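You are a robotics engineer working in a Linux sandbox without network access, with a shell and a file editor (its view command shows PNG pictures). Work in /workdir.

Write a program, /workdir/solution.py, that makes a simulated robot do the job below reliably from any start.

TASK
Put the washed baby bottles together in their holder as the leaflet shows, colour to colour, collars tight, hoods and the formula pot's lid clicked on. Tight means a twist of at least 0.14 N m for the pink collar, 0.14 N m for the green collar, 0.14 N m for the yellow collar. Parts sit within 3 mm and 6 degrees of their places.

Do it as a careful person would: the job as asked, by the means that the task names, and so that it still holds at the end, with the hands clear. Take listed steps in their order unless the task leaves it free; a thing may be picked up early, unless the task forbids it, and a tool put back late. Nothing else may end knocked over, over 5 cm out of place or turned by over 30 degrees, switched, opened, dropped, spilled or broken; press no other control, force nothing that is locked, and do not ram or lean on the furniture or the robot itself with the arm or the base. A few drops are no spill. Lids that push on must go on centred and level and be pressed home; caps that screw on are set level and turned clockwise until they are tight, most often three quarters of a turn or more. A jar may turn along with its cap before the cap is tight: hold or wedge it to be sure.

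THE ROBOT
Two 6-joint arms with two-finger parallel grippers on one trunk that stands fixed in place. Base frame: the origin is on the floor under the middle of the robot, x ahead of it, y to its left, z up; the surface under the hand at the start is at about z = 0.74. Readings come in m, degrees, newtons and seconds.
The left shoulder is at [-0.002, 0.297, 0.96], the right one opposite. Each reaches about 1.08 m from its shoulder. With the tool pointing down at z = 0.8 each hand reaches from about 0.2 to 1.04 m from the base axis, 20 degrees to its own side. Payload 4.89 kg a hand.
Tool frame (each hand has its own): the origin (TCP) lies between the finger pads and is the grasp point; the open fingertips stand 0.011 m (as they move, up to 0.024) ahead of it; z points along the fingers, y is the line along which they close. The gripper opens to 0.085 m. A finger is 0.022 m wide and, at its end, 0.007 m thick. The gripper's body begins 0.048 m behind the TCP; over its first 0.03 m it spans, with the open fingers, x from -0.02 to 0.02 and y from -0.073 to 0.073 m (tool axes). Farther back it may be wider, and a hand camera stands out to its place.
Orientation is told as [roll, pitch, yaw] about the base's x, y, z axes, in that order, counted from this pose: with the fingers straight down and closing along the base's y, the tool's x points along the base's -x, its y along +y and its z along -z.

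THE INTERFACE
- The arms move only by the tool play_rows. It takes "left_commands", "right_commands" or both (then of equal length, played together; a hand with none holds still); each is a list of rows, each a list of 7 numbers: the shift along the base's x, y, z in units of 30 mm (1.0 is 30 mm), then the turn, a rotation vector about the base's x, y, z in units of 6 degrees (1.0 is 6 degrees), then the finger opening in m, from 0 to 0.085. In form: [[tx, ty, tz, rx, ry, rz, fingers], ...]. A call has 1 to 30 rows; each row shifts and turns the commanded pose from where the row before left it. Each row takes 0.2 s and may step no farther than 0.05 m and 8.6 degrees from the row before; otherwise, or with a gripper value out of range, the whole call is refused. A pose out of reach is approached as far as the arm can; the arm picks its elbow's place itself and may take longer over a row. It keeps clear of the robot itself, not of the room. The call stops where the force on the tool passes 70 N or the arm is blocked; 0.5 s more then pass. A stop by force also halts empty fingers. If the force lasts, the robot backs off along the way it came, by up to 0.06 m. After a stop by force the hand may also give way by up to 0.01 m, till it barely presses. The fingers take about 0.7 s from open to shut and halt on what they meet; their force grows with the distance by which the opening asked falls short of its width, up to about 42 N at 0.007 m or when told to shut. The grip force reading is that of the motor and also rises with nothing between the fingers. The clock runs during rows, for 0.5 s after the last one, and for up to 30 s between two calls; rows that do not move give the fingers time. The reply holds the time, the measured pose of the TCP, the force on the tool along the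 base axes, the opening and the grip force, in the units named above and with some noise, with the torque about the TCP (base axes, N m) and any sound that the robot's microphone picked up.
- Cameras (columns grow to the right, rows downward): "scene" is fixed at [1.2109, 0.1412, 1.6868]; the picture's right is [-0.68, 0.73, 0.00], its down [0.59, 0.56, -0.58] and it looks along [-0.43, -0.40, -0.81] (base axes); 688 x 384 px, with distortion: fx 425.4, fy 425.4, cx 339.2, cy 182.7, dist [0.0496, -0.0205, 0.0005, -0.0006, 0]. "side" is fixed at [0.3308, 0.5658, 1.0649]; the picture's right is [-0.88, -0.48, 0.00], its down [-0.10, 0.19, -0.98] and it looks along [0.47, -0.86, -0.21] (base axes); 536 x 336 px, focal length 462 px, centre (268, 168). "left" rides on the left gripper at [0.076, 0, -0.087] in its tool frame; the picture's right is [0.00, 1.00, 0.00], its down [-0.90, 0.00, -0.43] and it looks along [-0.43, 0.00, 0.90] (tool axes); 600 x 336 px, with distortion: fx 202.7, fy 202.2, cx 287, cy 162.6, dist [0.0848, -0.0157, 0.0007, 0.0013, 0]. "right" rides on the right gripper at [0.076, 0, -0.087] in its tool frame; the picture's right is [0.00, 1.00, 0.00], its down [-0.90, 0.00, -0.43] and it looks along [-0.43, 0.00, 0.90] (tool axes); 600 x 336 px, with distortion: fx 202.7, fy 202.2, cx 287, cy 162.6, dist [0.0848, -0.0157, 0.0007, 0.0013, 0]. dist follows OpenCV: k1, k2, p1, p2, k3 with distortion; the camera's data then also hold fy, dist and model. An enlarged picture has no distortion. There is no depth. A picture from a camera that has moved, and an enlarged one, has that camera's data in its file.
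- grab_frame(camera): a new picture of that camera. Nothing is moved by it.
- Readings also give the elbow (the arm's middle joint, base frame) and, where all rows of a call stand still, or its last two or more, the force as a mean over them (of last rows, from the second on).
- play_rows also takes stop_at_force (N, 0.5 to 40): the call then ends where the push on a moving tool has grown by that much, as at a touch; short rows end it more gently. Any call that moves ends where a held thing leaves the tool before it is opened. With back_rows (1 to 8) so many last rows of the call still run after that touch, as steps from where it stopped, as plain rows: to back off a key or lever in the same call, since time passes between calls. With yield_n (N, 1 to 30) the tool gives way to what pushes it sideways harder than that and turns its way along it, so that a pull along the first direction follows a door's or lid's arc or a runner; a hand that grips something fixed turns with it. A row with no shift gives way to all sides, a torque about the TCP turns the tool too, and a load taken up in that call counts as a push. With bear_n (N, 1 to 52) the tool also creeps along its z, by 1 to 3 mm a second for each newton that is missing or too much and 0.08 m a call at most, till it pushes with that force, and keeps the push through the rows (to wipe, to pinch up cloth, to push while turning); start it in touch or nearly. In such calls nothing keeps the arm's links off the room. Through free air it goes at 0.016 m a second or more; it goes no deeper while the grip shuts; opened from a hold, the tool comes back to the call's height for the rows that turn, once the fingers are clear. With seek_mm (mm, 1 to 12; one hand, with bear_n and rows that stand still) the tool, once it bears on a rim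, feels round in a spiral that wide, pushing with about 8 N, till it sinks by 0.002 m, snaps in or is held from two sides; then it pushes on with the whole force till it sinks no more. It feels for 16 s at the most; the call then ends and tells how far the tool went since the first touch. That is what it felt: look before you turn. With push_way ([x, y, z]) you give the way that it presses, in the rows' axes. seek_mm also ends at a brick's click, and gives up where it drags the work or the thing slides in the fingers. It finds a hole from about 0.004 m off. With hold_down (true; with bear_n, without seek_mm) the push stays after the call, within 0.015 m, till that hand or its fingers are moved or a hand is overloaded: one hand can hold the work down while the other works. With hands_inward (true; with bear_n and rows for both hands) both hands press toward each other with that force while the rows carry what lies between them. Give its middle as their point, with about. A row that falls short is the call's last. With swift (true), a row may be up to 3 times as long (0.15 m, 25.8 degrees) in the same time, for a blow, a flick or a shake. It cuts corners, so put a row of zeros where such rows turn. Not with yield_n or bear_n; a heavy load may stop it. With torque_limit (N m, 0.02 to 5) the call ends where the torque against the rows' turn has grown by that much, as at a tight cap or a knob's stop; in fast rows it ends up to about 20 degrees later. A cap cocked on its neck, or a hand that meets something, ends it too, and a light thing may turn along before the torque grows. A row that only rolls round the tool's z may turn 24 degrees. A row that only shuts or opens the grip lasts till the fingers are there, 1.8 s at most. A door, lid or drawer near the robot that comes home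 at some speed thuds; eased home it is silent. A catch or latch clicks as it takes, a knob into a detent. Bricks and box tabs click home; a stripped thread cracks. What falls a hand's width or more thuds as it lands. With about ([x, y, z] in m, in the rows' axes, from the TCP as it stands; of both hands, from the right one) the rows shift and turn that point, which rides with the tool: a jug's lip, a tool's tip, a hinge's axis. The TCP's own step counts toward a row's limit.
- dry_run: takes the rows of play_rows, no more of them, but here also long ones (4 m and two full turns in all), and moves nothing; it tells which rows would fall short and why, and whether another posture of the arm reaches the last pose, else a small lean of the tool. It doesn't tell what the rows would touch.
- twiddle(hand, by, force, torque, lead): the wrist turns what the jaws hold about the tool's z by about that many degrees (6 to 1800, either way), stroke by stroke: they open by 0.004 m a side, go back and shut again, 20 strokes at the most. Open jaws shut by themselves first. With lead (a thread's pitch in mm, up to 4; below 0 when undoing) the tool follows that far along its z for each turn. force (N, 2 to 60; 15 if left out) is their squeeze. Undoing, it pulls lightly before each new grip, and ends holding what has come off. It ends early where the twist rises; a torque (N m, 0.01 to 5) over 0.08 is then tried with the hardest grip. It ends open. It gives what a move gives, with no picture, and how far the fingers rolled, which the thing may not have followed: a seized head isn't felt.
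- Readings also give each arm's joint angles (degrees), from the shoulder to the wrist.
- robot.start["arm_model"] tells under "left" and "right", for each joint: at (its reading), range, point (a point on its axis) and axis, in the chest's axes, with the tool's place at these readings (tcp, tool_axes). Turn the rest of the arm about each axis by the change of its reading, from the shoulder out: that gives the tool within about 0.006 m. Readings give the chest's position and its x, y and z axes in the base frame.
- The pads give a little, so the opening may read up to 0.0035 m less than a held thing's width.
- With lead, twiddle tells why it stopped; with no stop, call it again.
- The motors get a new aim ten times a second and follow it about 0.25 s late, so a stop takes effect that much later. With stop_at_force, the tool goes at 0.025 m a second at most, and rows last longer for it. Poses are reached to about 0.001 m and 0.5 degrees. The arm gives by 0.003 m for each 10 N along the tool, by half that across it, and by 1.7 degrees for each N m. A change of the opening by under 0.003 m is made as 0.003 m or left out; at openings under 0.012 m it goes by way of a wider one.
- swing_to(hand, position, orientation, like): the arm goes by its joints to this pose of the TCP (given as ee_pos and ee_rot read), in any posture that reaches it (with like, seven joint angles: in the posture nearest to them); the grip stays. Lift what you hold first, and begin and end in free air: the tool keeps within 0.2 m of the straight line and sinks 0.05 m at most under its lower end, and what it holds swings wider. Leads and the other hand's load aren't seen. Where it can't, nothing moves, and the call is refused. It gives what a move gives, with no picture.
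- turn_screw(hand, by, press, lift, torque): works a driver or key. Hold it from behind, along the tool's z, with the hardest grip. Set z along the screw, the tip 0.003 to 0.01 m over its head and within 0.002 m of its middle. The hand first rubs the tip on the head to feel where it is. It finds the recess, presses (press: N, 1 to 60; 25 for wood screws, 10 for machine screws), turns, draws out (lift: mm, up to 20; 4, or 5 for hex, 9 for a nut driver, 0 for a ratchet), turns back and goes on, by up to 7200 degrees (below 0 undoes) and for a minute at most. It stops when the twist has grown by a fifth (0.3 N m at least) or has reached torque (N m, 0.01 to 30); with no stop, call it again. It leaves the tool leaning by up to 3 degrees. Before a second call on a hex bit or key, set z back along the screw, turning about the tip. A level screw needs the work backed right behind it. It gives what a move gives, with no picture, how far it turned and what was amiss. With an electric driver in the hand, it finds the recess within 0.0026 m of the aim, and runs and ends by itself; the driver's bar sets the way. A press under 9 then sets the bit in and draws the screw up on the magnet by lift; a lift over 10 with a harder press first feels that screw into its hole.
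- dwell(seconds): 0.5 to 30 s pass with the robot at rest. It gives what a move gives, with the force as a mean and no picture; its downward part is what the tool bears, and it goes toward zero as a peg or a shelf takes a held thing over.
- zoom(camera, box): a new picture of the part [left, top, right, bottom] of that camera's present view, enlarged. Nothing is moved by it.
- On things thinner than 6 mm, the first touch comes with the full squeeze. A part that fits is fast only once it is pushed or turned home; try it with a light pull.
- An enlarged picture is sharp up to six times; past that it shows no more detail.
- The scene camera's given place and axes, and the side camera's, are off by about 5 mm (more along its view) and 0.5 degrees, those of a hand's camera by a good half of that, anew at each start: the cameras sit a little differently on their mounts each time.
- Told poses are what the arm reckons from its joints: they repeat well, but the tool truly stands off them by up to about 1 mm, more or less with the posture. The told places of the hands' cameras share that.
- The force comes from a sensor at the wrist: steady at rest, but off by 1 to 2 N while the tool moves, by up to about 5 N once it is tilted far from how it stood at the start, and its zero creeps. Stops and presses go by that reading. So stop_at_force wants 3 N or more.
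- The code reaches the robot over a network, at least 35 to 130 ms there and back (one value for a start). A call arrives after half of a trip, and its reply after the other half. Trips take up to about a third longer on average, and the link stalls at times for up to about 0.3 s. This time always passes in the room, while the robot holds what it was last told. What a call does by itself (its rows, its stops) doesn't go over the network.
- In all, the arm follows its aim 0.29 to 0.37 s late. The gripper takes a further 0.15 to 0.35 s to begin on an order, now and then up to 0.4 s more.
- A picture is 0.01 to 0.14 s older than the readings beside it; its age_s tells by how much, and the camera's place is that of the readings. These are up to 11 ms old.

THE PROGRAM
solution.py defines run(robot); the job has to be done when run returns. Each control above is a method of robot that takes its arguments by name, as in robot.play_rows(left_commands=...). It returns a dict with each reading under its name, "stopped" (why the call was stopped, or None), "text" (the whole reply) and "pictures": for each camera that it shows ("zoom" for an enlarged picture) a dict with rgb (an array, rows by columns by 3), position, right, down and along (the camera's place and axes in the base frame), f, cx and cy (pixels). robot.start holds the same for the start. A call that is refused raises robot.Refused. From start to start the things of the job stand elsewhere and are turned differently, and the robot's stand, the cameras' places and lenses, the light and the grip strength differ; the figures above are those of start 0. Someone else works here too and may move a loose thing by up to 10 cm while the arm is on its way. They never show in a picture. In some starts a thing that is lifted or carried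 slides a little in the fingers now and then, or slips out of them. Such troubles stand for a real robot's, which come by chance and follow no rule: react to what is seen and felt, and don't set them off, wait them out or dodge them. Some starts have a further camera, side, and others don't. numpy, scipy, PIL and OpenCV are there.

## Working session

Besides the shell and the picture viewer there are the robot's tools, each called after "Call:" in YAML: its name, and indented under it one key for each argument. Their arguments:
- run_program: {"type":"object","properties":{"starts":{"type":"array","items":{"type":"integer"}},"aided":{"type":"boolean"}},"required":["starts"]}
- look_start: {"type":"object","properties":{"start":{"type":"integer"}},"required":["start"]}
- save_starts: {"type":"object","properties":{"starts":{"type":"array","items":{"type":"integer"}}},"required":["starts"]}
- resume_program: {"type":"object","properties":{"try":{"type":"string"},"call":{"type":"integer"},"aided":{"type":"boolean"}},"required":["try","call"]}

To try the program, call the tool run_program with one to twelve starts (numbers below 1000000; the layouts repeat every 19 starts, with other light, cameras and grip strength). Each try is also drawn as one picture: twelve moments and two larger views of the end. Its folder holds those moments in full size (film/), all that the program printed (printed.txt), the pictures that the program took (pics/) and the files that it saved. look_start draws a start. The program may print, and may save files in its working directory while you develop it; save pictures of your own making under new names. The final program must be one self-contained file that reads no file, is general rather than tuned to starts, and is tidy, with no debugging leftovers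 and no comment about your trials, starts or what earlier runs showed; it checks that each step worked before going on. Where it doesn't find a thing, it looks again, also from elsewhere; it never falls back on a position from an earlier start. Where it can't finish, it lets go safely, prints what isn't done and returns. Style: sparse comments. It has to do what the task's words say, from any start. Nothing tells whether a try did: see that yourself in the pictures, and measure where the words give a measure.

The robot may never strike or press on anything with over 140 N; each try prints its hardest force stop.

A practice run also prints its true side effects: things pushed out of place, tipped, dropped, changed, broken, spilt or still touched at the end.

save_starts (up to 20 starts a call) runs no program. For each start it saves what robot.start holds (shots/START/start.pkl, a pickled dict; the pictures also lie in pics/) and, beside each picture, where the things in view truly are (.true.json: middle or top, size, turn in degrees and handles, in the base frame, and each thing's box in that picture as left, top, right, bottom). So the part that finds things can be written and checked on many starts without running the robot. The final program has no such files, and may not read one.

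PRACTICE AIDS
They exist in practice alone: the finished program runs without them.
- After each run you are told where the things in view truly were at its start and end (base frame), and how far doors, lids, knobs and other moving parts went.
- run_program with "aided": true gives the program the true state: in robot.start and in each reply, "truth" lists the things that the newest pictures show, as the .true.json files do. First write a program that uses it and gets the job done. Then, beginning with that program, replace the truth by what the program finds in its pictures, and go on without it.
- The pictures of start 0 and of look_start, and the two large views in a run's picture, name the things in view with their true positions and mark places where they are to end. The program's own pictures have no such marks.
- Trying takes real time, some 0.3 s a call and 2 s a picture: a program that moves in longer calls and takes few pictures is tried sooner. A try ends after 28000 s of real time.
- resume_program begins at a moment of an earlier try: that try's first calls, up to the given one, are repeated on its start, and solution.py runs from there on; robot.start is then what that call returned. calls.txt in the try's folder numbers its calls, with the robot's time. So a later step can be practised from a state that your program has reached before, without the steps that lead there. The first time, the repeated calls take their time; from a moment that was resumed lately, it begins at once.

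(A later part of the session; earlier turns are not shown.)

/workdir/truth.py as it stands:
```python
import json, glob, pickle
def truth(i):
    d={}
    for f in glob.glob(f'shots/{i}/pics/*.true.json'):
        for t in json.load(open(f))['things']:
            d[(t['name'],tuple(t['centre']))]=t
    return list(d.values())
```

View /workdir/runs/049_start135/film.png

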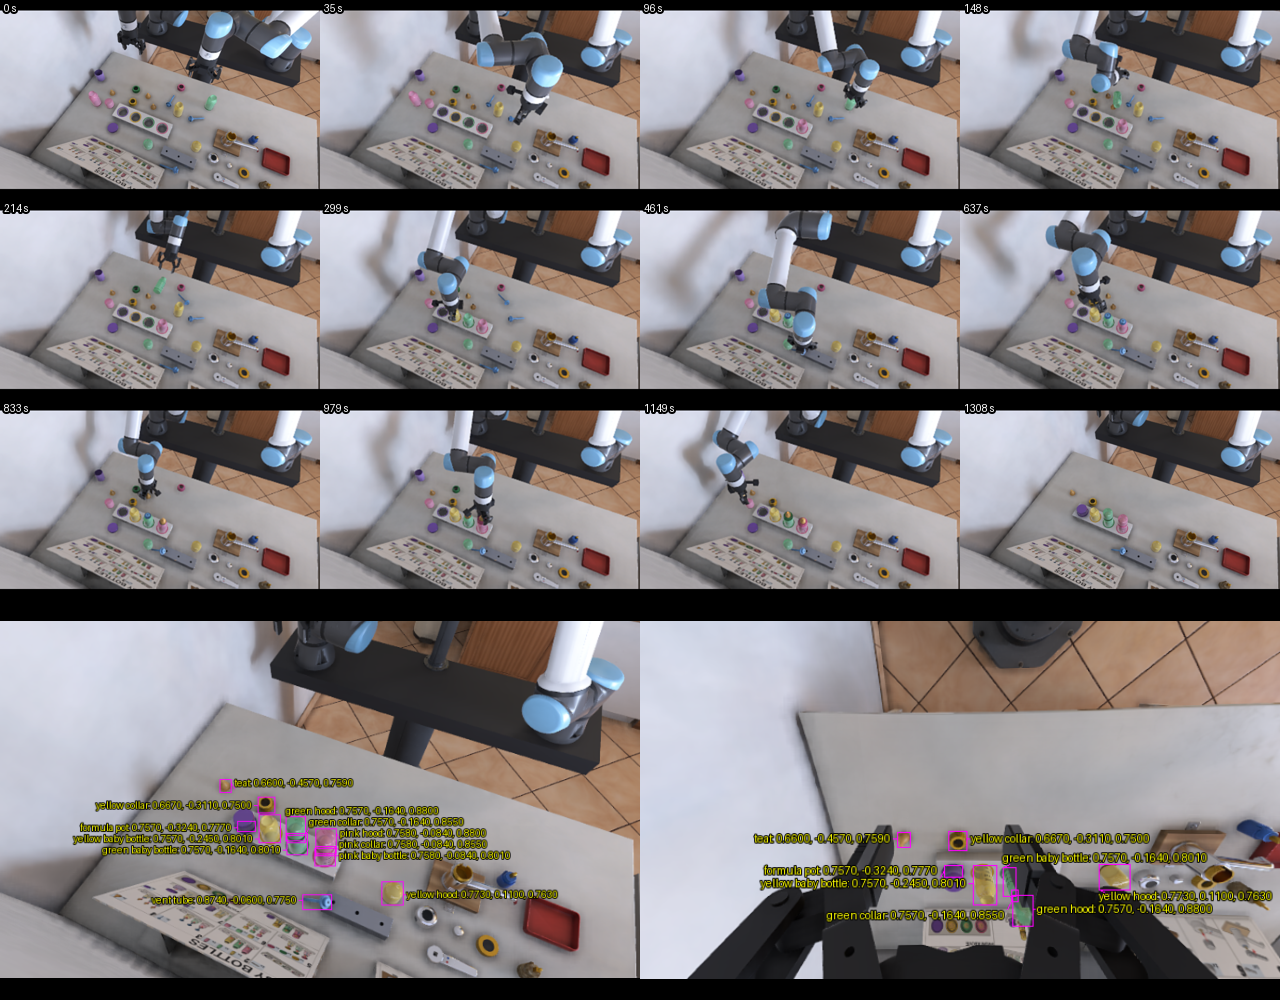

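View /workdir/runs/049_start127/film.png

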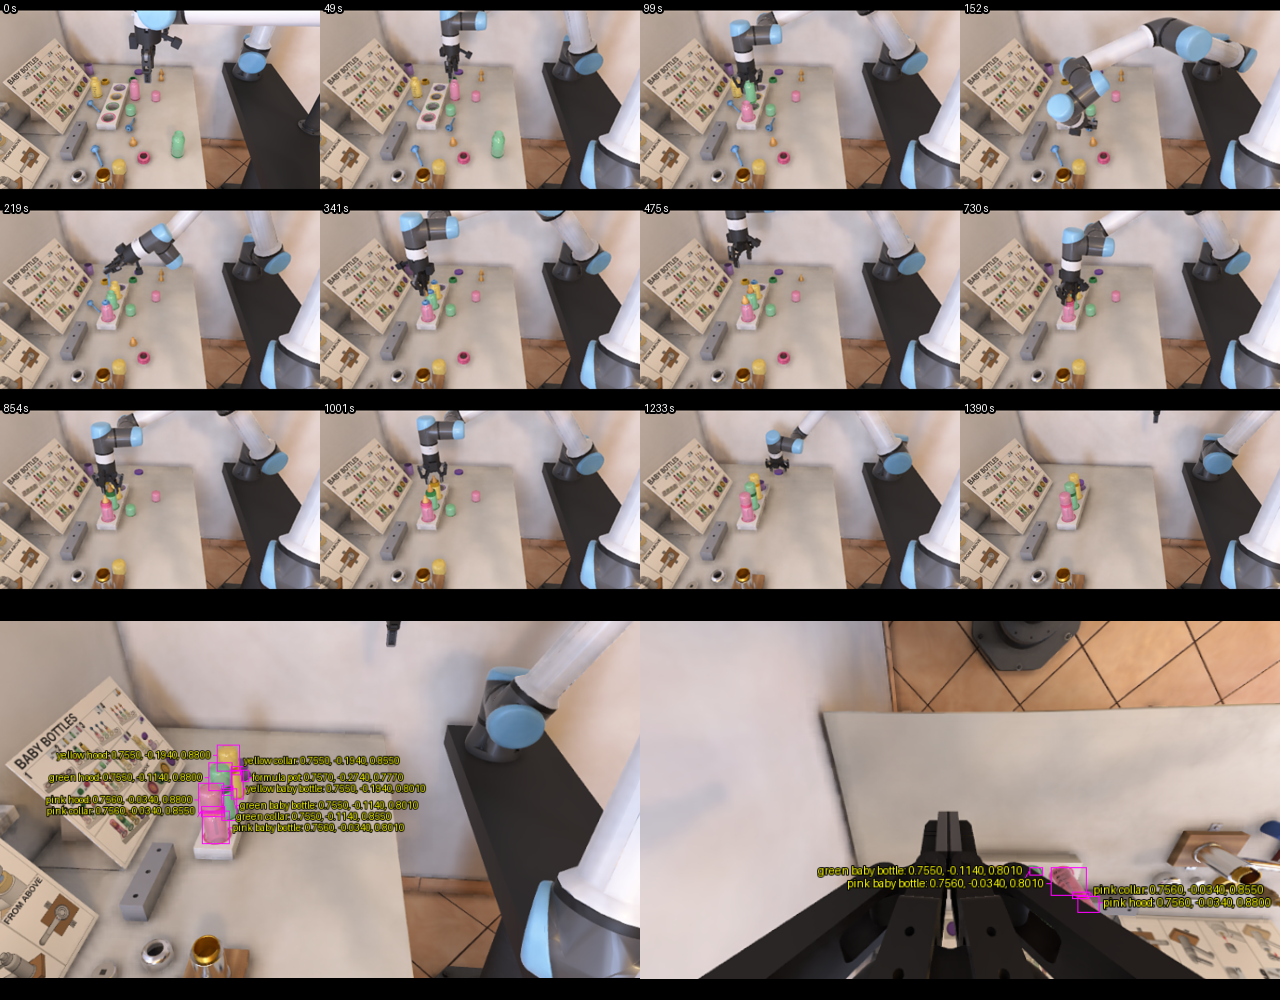

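```bash
cd /workdir; ls runs/049_start135; ls runs/049_start135/pics | wc -l; tail -n 5 runs/049_start135/calls.txt | cut -c1-300; ls runs/049_start135/film; cat mk.py; cat dev.py
```

```text
calls.txt
film
film.png
pics
printed.txt
solution.py
290
707 1300.4 s play_rows
708 1301.2 s play_rows
709 1303.3 s play_rows
710 1305.0 s play_rows
711 1308.4 s play_rows
00_0s.png
01_35s.png
02_96s.png
03_148s.png
04_214s.png
05_299s.png
06_461s.png
07_637s.png
08_833s.png
09_979s.png
10_1149s.png
11_1308s.png
"""mk.py [run call] [extra.py]: builds the dev solution.py"""
import sys, base64, glob
s=''.join(open(f).read() for f in sorted(glob.glob('/workdir/src/[a-e].py')))+open('/workdir/dbg.py').read()
a=sys.argv[1:]
if a and not a[0].endswith('.py'):
    s+=f"\n_STATE={base64.b64encode(open(f'{a[0]}/s{a[1]}.pkl','rb').read())!r}\n_CALL={a[1]}\nJob.prepare=_restore\n"; a=a[2:]
for f in a: s+='\n'+open(f).read()
compile(s,'s','exec'); open('/workdir/solution.py','w').write(s)
import glob, pickle, time, sys, json
src=''.join(open(f).read() for f in sorted(glob.glob('/workdir/src/[a-e].py')))
exec(compile(src,'sol','exec'))
import cam
from tile import tile
from truth import truth
np.set_printoptions(precision=4,suppress=True,linewidth=170)
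def start(i): return pickle.load(open(f'/workdir/shots/{i}/start.pkl','rb'))
def draw(img,view,part,col=(0,255,0),s=1):
    P,N=outline(view,part)
    for u in view.project(P): cv2.circle(img,(int((u[0]+.5)*s),int((u[1]+.5)*s)),1 if s>1 else 0,col,-1)
def bgr(view,s=1):
    return cv2.resize(np.clip(view.image*view.white,0,255).astype(np.uint8)[:,:,::-1],None,fx=s,fy=s,interpolation=cv2.INTER_CUBIC)
def undump(name):
    ds,*more=pickle.load(open(name,'rb')); V=[]
    for d in ds:
        v=View.__new__(View); v.__dict__.update(d); v.image=(d['rgb']/d['white']).astype(np.float32); v.chroma=v.image@CHROMA.T; V.append(v)
    return (V,*more)
NAMES={'vent tube':('tube','blue'),'teat':('teat','amber'),'formula pot':('pot','purple'),'formula pot lid':('lid','purple')}
for c in ('pink','green','yellow'): NAMES.update({c+' baby bottle':('bottle',c),c+' collar':('collar',c),c+' hood':('hood',c)})
```

```bash
cd /workdir && ls runs/049_start127/pics | grep png | tail -n 14; ls runs/049_start135/pics | grep png | sed -n 45,125p | tr '\n' ' '; grep -n "grab" runs/049_start135/calls.txt | sed -n 40,120p | awk '{printf "%s(%s) ", $1,$2}'
```

```text
670_right.png
691_right.png
699_right.png
705_right.png
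714_right.png
724_right.png
734_right.png
740_right.png
742_right.png
751_right.png
785_right.png
787_right.png
800_right.png
802_right.png
252_right.png 254_right.png 256_right.png 258_right.png 260_right.png 271_right.png 273_right.png 275_right.png 286_right.png 288_right.png 290_right.png 301_right.png 303_right.png 305_right.png 307_right.png 309_right.png 313_right.png 315_right.png 318_right.png 320_right.png 322_right.png 332_right.png 334_right.png 337_right.png 339_right.png 341_right.png 343_right.png 345_right.png 347_right.png 349_right.png 351_right.png 353_right.png 356_right.png 358_right.png 365_right.png 367_right.png 369_right.png 380_right.png 382_right.png 384_right.png 386_right.png 388_right.png 393_right.png 395_right.png 397_right.png 399_right.png 401_right.png 403_right.png 405_right.png 407_right.png 409_right.png 411_right.png 414_right.png 416_right.png 418_right.png 420_right.png 422_right.png 424_right.png 428_right.png 430_right.png 432_right.png 434_right.png 437_right.png 439_right.png 441_right.png 443_right.png 445_right.png 447_right.png 449_right.png 451_right.png 461_right.png 463_right.png 465_right.png 467_right.png 469_right.png 479_right.png 481_right.png 484_right.png 486_right.png 495_right.png 505_right.png 214:214(415.3) 216:216(417.7) 218:218(421.3) 220:220(424.6) 222:222(427.4) 224:224(429.2) 234:234(444.4) 236:236(446.7) 238:238(449.9) 248:248(465.2) 250:250(467.5) 252:252(471.1) 262:262(487.6) 264:264(489.9) 266:266(493.5) 268:268(496.9) 270:270(500.9) 274:274(509.1) 276:276(511.4) 278:278(515.0) 280:280(518.4) 282:282(522.4) 292:292(537.3) 294:294(539.6) 296:296(542.9) 298:298(544.2) 300:300(548.1) 302:302(551.6) 304:304(554.7) 306:306(558.0) 308:308(560.8) 310:310(563.5) 312:312(570.1) 314:314(572.3) 316:316(574.5) 323:323(586.8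) 325:325(589.1) 327:327(594.4) 337:337(612.4) 339:339(614.7) 341:341(618.4) 343:343(621.8) 345:345(627.3) 349:349(636.8) 351:351(639.1) 353:353(642.8) 355:355(646.1) 357:357(650.2) 359:359(653.7) 361:361(656.8) 363:363(660.1) 365:365(662.9) 367:367(665.6) 369:369(672.7) 371:371(676.2) 373:373(680.0) 375:375(683.1) 377:377(686.1) 379:379(689.0) 383:383(697.7) 385:385(700.0) 387:387(703.7) 389:389(707.3) 391:391(711.3) 393:393(714.8) 395:395(718.0) 397:397(721.3) 399:399(724.0) 401:401(726.7) 403:403(734.8) 405:405(736.8) 414:414(751.8) 416:416(754.1) 418:418(757.9) 420:420(761.2) 422:422(768.1) 432:432(785.0) 434:434(787.4) 436:436(791.7) 438:438(795.7) 447:447(810.4) 
```

```bash
cd /workdir && cat src/b.py
```

```text
# ---------------------------------------------------------------- seeing

CHROMA = np.array([[0.866, -0.866, 0], [0.5, 0.5, -1]], np.float32)
# Hue, its spread and the least saturation, once the table is taken as white.
COLOURS = {'pink': (1, 36, 0.14), 'amber': (66, 22, 0.27), 'yellow': (80, 15, 0.27), 'green': (171, 42, 0.14),
           'blue': (242, 20, 0.25), 'purple': (286, 22, 0.2)}
# Collars are deeper in colour than this, the other parts of their colour paler.
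DEEP = {'pink': 0.335, 'green': 0.35, 'yellow': 0.515, 'amber': 0.52}
# The hue that parts amber from yellow.
AMBER_LIMIT = 70.5
# Radii between which the closed end of a part is flat.
FACES = {'collar': (0.0152, 0.019), 'lid': (0.004, 0.0235), 'pot': (0.008, 0.0228)}


class View:
    def __init__(self, picture, mount=np.eye(4), white=None):
        rgb = np.asarray(picture['rgb'], np.float32)
        self.size = np.array(rgb.shape[1::-1])
        u, _, v = np.linalg.svd(np.array([picture['right'], picture['down'], picture['along']], float).T)
        self.told = pose(picture['position'], u @ v)
        self.focal = np.array([picture['f'], picture.get('fy', picture['f'])], float)
        self.centre = np.array([picture['cx'], picture['cy']], float)
        self.lens = np.array(picture.get('dist', np.zeros(5)), float)
        self.open = np.ones(rgb.shape[:2], np.uint8)
        self.remount(mount)
        self.white = self.table_colour(rgb) if white is None else white
        self.image = rgb / self.white.astype(np.float32)
        self.chroma = self.image @ CHROMA.T

    def table_colour(self, rgb):
        x, y = np.meshgrid(np.arange(0.45, 0.8, 0.006), np.arange(-0.55, 0.2, 0.006))
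        points = np.c_[x.ravel(), y.ravel(), np.full(x.size, TABLE)]
        pixels = np.stack([self.sample(rgb[..., k], points) for k in range(3)], -1)
        pixels = pixels[pixels.min(1) > 0] if pixels.any() else rgb.reshape(-1, 3) + 1
        pixels = pixels[pixels.mean(1) >= 0.6 * np.percentile(pixels.mean(1), 80)]
        white = np.median(pixels, 0)
        for _ in range(3):
            off = norm((pixels / white) @ CHROMA.T)
            white = np.median(pixels[off <= np.percentile(off, 70)], 0)
        return white

    def remount(self, mount):
        T = self.told @ mount
        self.eye, self.axes = T[:3, 3], T[:3, :3]

    def project(self, points):
        c = (points - self.eye) @ self.axes
        x, y = (np.clip(c[..., k] / np.maximum(c[..., 2], 1e-3), -2.2, 2.2) for k in (0, 1))
        k1, k2, p1, p2 = self.lens[:4]
        r = np.minimum(x * x + y * y, 3.2)
        radial = 1 + k1 * r + k2 * r * r
        return np.stack([x * radial + 2 * p1 * x * y + p2 * (r + 2 * x * x),
                         y * radial + p1 * (r + 2 * y * y) + 2 * p2 * x * y], -1) * self.focal + self.centre

    def onto(self, pixel, height):
        flat = cv2.undistortPoints(((pixel - self.centre) / self.focal).reshape(1, 1, 2), np.eye(3), self.lens)
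        ray = self.axes @ np.append(flat.ravel(), 1)
        return self.eye + ray * (height - self.eye[2]) / min(ray[2], -1e-3)

    def sample(self, image, points):
        uv = self.project(points)
        return map_coordinates(image, [uv[..., 1], uv[..., 0]], order=1, cval=0)

    def pixel(self, point):
        return norm(point - self.eye) / self.focal[0]

    def cover(self, centres, radii):
        """Marks what the given spheres hide."""
        ring = np.array([[np.cos(a), np.sin(a), 0] for a in np.arange(12) * np.pi / 6]) @ self.axes.T
        for centre, radius in zip(centres, radii):
            if (centre - self.eye) @ self.axes[:, 2] > 1.5 * radius:
                cv2.fillConvexPoly(self.open, self.project(centre + radius * ring).astype(np.int32), 0)

    def without(self, parts):
        """The same view, blind where these parts are."""
        view = copy(self)
        view.open = self.open * (1 - self.silhouette(parts))
        return view

    def silhouette(self, parts):
        mask = np.zeros_like(self.open)
        for part in parts:
            mask |= paint(project_circles(self, part), self.size)
        return cv2.dilate(mask, np.ones((5, 5)))

    def tint(self, colour):
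        hue = np.radians(COLOURS[colour][0])
        return self.chroma @ np.float32([np.cos(hue), np.sin(hue)]), self.chroma @ np.float32([-np.sin(hue), np.cos(hue)])

    def segment(self):
        chroma = cv2.GaussianBlur(self.chroma, (0, 0), 0.7)
        self.hue, strength = np.degrees(np.arctan2(chroma[..., 1], chroma[..., 0])), norm(chroma)
        self.saturation = strength / (cv2.GaussianBlur(self.image.max(-1), (0, 0), 0.7) + 0.02)
        self.masks = {}
        for colour, (middle, spread, least) in COLOURS.items():
            mask = (np.abs((self.hue - middle + 180) % 360 - 180) < spread) & (self.saturation > least) & (strength > 0.06)
            self.masks[colour] = cv2.morphologyEx(mask.astype(np.uint8) * self.open, cv2.MORPH_CLOSE, np.ones((3, 3)))
        self.unexplained = self.open.copy()

    def filling(self, part):
        """The share of the part's silhouette that shows its colour."""
        self.segment()
        inside = paint(project_circles(self, part), self.size) * self.open
        return (inside * self.masks[part.colour]).sum() / (inside.sum() + 1)

    def hide(self, T, half, colours=COLOURS):
        """Behind a block nothing can be told, except where one of the colours shows in front of it."""
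        corners = apply(T, half * np.array([(x, y, z) for x in (-1, 1) for y in (-1, 0, 1) for z in (0, 1)]))
        if ((corners - self.eye) @ self.axes[:, 2]).min() > 0.02:
            block = cv2.fillConvexPoly(np.zeros_like(self.open), cv2.convexHull(self.project(corners).astype(np.int32)), 1)
            self.unexplained[block > sum(self.masks[colour] for colour in colours)] = 0

    def explain(self, parts):
        self.unexplained[self.silhouette(parts) > 0] = 0


def project_circles(view, part):
    a = np.arange(24) * np.pi / 12
    r, z = part.profile().T[:, :, None]
    return view.project(apply(part.frame, np.stack([r * np.cos(a), r * np.sin(a), z + 0 * a], -1)))


def paint(circles, size):
    mask = np.zeros(size[::-1], np.uint8)
    circles = (circles * 8).astype(np.int32)
    for a, b in zip(circles[:-1], circles[1:]):
        cv2.fillConvexPoly(mask, cv2.convexHull(np.r_[a, b]), 1, shift=3)
    return mask


def window(image, low, high, stride):
    out = np.zeros((high - low)[::-1] * stride, np.float32)
    low, high = low * stride, high * stride
    a, b = np.maximum(low, 0), np.minimum(high, image.shape[::-1])
    if (b > a).all():
        out[a[1] - low[1]:b[1] - low[1], a[0] - low[0]:b[0] - low[0]] = image[a[1]:b[1], a[0]:b[0]]
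    return np.ascontiguousarray(out[::stride, ::stride])


def match(view, part, search=2):
    """Slides the part's silhouette over its colour: the best score, the share in sight, the part moved there."""
    circles = project_circles(view, part)
    if (circles.max((0, 1)) < 0).any() or (circles.min((0, 1)) > view.size).any() or np.ptp(circles, axis=(0, 1)).max() > 400:
        return 0.0, 0.0, part
    stride = max(1, int(np.ptp(circles, axis=(0, 1)).min() / 18), search // 8)
    circles, search, cell = circles / stride, -(-search // stride), stride * view.pixel(part.middle)
    band = int(max(2, 0.005 / cell))
    low, high = circles.min((0, 1)).astype(int) - band - 1, circles.max((0, 1)).astype(int) + band + 2
    inner = paint(circles - low, high - low).astype(np.float32)
    outer = cv2.dilate(inner, cv2.getStructuringElement(cv2.MORPH_ELLIPSE, (2 * band + 1,) * 2)) - inner
    if part.kind in ('collar', 'bottle'):
        bore = circles[-1 if (view.eye - part.middle) @ part.axis > 0 else 0] - low
        cv2.fillConvexPoly(inner, np.round(bore.mean(0) + 0.75 * (bore - bore.mean(0))).astype(np.int32), 0)
    known = window(view.unexplained, low - search, high + search, stride)
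    colour = window(view.masks[part.colour], low - search, high + search, stride) * known
    filled, seen, spilt, around = (cv2.matchTemplate(image, template, cv2.TM_CCORR)
                                   for template in (inner, outer) for image in (colour, known))
    share = np.abs(seen) / max(inner.sum(), 1)
    score = filled / (seen + 1) - spilt / (around + 1)
    row, column = np.unravel_index(np.argmax(score * np.sqrt(share)), score.shape)
    shift, best = np.array([column, row]) - search, float(score[row, column])
    inside = inner * colour[row:row + inner.shape[0], column:column + inner.shape[1]] > 0
    if part.colour in DEEP and inside.any():
        depth, hue = (np.median(window(image, low + shift, high + shift, stride)[inside])
                      for image in (view.saturation, view.hue))
        best -= np.clip(5 * (depth - DEEP[part.colour]) * (-1 if part.kind == 'collar' else 1), 0, 0.3)
        best -= np.clip(0.08 * (hue - AMBER_LIMIT) * {'amber': 1, 'yellow': -1}.get(part.colour, 0), 0, 0.4)
    moved = view.onto(view.project(part.middle) + shift * stride, part.middle[2])
    return best, float(share[row, column]), part.copy(moved - part.middle)


def outline(view, part):
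    """Points on the part's outer silhouette, with their outward normals."""
    eye = (view.eye - part.foot) @ part.frame[:3, :3]
    profile = np.r_[[[0, part.hidden]], part.profile(), [[0, part.length]]]
    step = np.diff(profile, axis=0)
    normal = np.c_[step[:, 1], -step[:, 0]] / norm(step)[:, None]
    bearing = np.arctan2(eye[1], eye[0])
    facing = (profile[:-1, 0] * normal[:, 0] - normal[:, 1] * (eye[2] - profile[:-1, 1])) / \
        (normal[:, 0] * norm(eye[:2]) + 1e-12)
    half = np.arccos(np.clip(facing, -1, 1))
    points, normals = [], []
    for k, (r, z) in enumerate(profile[:-1]):
        if abs(facing[k]) < 1:
            n = int(norm(step[k]) / 0.0015) + 1
            side = profile[k] + np.outer((np.arange(n) + 0.5) / n, step[k])
            for a in (bearing - half[k], bearing + half[k]):
                spread = np.array([[np.cos(a), np.sin(a), 0], [0, 0, 1]])
                points.append(side @ spread)
                normals.append(np.tile(normal[k] @ spread, (n, 1)))
        if k > (part.hidden > 0) and step[k - 1, 0] * step[k, 1] > step[k - 1, 1] * step[k, 0]:
            a = np.linspace(-np.pi, np.pi, int(r * 4000), endpoint=False)
            a = a[(np.abs(a) < half[k]) != (np.abs(a) < half[k - 1])] + bearing
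            radial = np.c_[np.cos(a), np.sin(a), 0 * a]
            rim = r * radial + z * UP
            across = np.cross(np.cross(UP, radial), rim - eye)
            out, up = normal[k] + normal[k - 1]
            across *= np.sign((across * (out * radial + up * UP)).sum(1))[:, None]
            points.append(rim)
            normals.append(across / (norm(across)[:, None] + 1e-12))
    points, normals = apply(part.frame, np.concatenate(points)), np.concatenate(normals) @ part.frame[:3, :3].T
    free = (1 - paint(project_circles(view, part), view.size)) * view.open
    beside = view.sample(free, points + max(0.0012, 1.8 * view.pixel(part.middle)) * normals) > 0
    return points[beside], normals[beside]


def edges(view, part, reach):
    """Outline points, their normals, how far out the colour really ends there, and how many were tried."""
    points, normals = outline(view, part)
    step, flank = max(0.6 * view.pixel(part.middle), 0.0002), 3
    n = int(reach / step) + flank + 2
    t = np.arange(-n, n + 1) * step
    lines = points[:, None] + normals[:, None] * t[:, None]
    along, across = (view.sample(image, lines) for image in view.tint(part.colour))
    along = np.maximum(along, 0)
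    drop = (along[:, :-2] - along[:, 2:])[:, flank - 1:len(t) - flank - 1]
    first = np.argmax(drop * np.exp(-0.5 * (t[flank:-flank] / reach) ** 2), 1)
    row = np.arange(len(points))
    ramp = along[row[:, None], first[:, None] + np.arange(2 * flank + 1)]
    inside, outside = ramp[:, :1], ramp[:, -1:]
    level = np.clip((ramp - outside) / np.maximum(inside - outside, 1e-3), 0.25, 0.75) * 2 - 0.5
    offsets = t[first] + (level.sum(1) - 0.5) * step
    good = (inside[:, 0] > 0.1) & (outside[:, 0] < 0.45 * inside[:, 0])
    good &= np.abs(across[row, first]) < 0.6 * inside[:, 0]
    good &= view.sample(view.open, lines[row, first + 2 * flank]) > 0
    return points[good], normals[good], offsets[good], len(points)


def robust_step(J, offsets, scale, so_far, sigma):
    """Least squares that shrugs off strays and keeps the summed steps within about sigma."""
    J, x = J * sigma / scale, np.zeros(len(sigma))
    for _ in range(8):
        weight = 1 / (1 + (J @ x - offsets / scale) ** 2)
        x = np.linalg.solve((J.T * weight) @ J + np.eye(len(x)), (J.T * weight) @ offsets / scale - so_far / sigma)
    return x * sigma


def fit(views, part, sigma, axes=np.eye(3), pivot=0.0, reaches=(0.006, 0.004, 0.002, 0.0012)):
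    """Lays the part's outline on its edges, by shifts and turns along axes. Gives it and the share that fits."""
    part, sigma, total = part.copy(), np.append(np.maximum(sigma, 1e-6), 5e-5), np.zeros(7)
    for reach in reaches:
        found = [edges(view, part, reach) for view in views]
        points, normals, offsets = (np.concatenate([f[k] for f in found]) for k in range(3))
        if len(points) < 12:
            return part, 0.0
        centre = part.at(pivot)
        J = np.c_[normals @ axes, np.cross(points - centre, normals) @ axes, np.ones(len(points))]
        x = robust_step(J, offsets, reach / 4, total, sigma)
        total[:6] += x[:6]
        axis = turn(axes @ x[3:6]) @ part.axis
        part.move(centre + axes @ x[:3] - pivot * axis, axis)
    near = max(0.0006, 0.5 * views[0].pixel(part.middle))
    return part, (np.abs(J @ x - offsets) < near).sum() / sum(f[3] for f in found)


def stances(part):
    """A standing cap or cup looks much the same either way up."""
    return [part, part.flipped()] if abs(part.axis[2]) > 0.9 and part.kind in ('hood', *FACES) else [part]


def fit_resting(views, part):
    pivot, reaches = 0.0815 if part.kind == 'tube' else part.length / 2, (0.008, 0.005, 0.003, 0.002, 0.0012)
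    if abs(part.axis[2]) < 0.9:
        part = resting(part.kind, part.colour, part.middle, np.degrees(part.tilt), part.heading)
        return fit(views, part, [0.01, 0.01, 0.0005, 0, 0, 0.3], rot(2, part.heading), pivot, reaches)
    fits = [fit(views, way, [0.01, 0.01, 0, 0, 0, 0], pivot=pivot, reaches=reaches) for way in stances(part)]
    best, share = fits[-1] if fits[-1][1] > fits[0][1] + 0.15 else fits[0]
    return part.copy(best.middle - part.middle), share


def steepness(eye, part):
    return (eye - part.middle)[2] / norm(eye - part.middle)


def hollow(view, part):
    """Whether the end that a standing part turns up is its open one, which is unevenly lit."""
    a = np.arange(48) * np.pi / 24
    circles = np.linspace(*FACES[part.kind], 20)[:, None, None] * np.stack([np.cos(a), np.sin(a), 0 * a], -1)
    light = np.median(view.sample(view.image.max(-1), part.middle + UP * part.length / 2 + circles), 1)
    return light.min() < 0.75 * light.max()


def vent_hole(views, tube):
    """Where the dark hole in the top of an upright vent tube is; None if it does not show."""
    disc = np.mgrid[-0.006:0.006:25j, -0.006:0.006:25j, 0:0:1j].reshape(3, -1).T
    disc = tube.at(tube.length) + disc[norm(disc) < 0.006]
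    light = [view.sample(view.image.max(-1), disc) for view in views if view.sample(view.open, disc).all()]
    dark = sum(np.maximum(0.65 - layer / np.percentile(layer, 60), 0) for layer in light)
    return dark @ disc / dark.sum() if np.sum(dark) > 2 else None


def rings(holder):
    return [Part('ring', colour, apply(holder, np.array([[0, y, HOLDER[2]]]))[0]) for colour, y in WELLS.items()]


CELL = 0.0025
GRID = np.stack(np.meshgrid(np.arange(0.3, 1.15, CELL), np.arange(-0.75, 0.5, CELL), [TABLE], indexing='ij'), -1)[:, :, 0]
RADII = np.hypot(*np.mgrid[-17:18, -17:18]) * CELL


def contrast(layer, on, beside):
    return cv2.filter2D(layer, -1, (on / on.sum() - beside / beside.sum()).astype(np.float32))


def best_row(maps, places, widest):
    """The pose at which marks at these places along y show best in their maps, and how well (0 to 1)."""
    best = (None, -1.0)
    for yaw in np.radians(np.arange(-widest, widest + 1, 1.5)):
        score = np.mean([np.roll(layer, (round(d * np.sin(yaw) / CELL), round(-d * np.cos(yaw) / CELL)), (0, 1))
                         for layer, d in zip(maps, places)], 0)
        i = np.unravel_index(np.argmax(score), score.shape)
        if score[i] > best[1]:
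            best = (pose(GRID[i], rot(2, yaw)), score[i])
    return best


def spot_holder(views):
    on, beside = np.abs(RADII - 0.029) < 0.003, np.abs(np.abs(RADII - 0.029) - 0.009) < 0.003
    maps = []
    for colour in WELLS:
        tints = (view.tint(colour) for view in views)
        layers = [view.sample(np.clip((along - np.abs(across)) / 0.12, 0, 1), GRID + UP * HOLDER[2])
                  for view, (along, across) in zip(views, tints)]
        maps.append(np.max([contrast(layer, on, beside) for layer in layers], 0))
    return best_row(maps, WELLS.values(), 40)


def spot_rack(views):
    """Finds the tube rack by its three dark holes."""
    total, count = 0, 1
    for view in views:
        grey, seen = (view.sample(image, GRID + UP * RACK[2]) for image in (view.image.max(-1), view.open))
        seen = cv2.erode(seen, np.ones((11, 11)))
        spot = contrast(np.clip(1 - grey / 0.6, 0, 1), RADII < 0.003, np.abs(RADII - 0.01) < 0.003)
        total, count = total + seen * spot, count + seen
    return best_row([total / count] * 3, RACK_HOLES, 90)


def spot_leaflet(views, room, y0, y1):
    """How far behind the holder a leaflet stands: where the views agree best on its print."""
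    y, up = np.meshgrid(np.arange(y0 + 0.02, y1 - 0.02, 0.004), np.arange(0.03, 0.28, 0.004))
    face = np.c_[up.ravel() * np.sin(LEAFLET_LEAN), y.ravel(), up.ravel() * np.cos(LEAFLET_LEAN)]
    points = apply(room, face + LEAFLET_FEET[:, None, None] * [1, 0, 0])
    prints = []
    for view in views:
        fine, coarse = (cv2.GaussianBlur(view.image[..., 1], (0, 0), blur) for blur in (1, 6))
        prints.append(view.sample(np.clip(fine - coarse, -0.1, 0.1) * cv2.erode(view.open, np.ones((15, 15))), points))
    return LEAFLET_FEET[np.argmax((np.sum(prints, 0) ** 2 - np.sum(np.square(prints), 0)).sum(1))]


def fit_holder(views, holder, mount, find_holder=True, find_mount=False):
    """The holder's pose and the camera's mount from the holder's rings, and the share of the rings that fits."""
    sigma = np.r_[np.array([0.02, 0.02, 0.1]) * find_holder, np.repeat([0.003, 0.005], 3) * find_mount, 0.0003] + 1e-7
    total = np.zeros(10)
    for reach in (0.008, 0.006, 0.004, 0.002, 0.0015, 0.0012):
        J, offsets, tried = [], [], 1
        for view in views:
            for ring in rings(holder):
                points, normals, offset, count = edges(view, ring, reach)
                J.append(np.c_[normals[:, :2], np.cross(points - holder[:3, 3], normals)[:, 2], -normals @ view.axes,
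                               -np.cross(points - view.eye, normals) @ view.axes, np.ones(len(points))])
                offsets.append(offset)
                tried += count
        J, offsets = np.concatenate(J), np.concatenate(offsets)
        if len(J) < 30:
            return holder, mount, 0.0
        x = robust_step(J, offsets, reach / 4, total, sigma)
        total[:9] += x[:9]
        holder = pose(holder[:3, 3] + [x[0], x[1], 0], rot(2, x[2]) @ holder[:3, :3])
        mount = mount @ pose(x[3:6], turn(x[6:9]))
        for view in views:
            view.remount(mount)
    return holder, mount, (np.abs(J @ x - offsets) < 0.0007).sum() / tried
```

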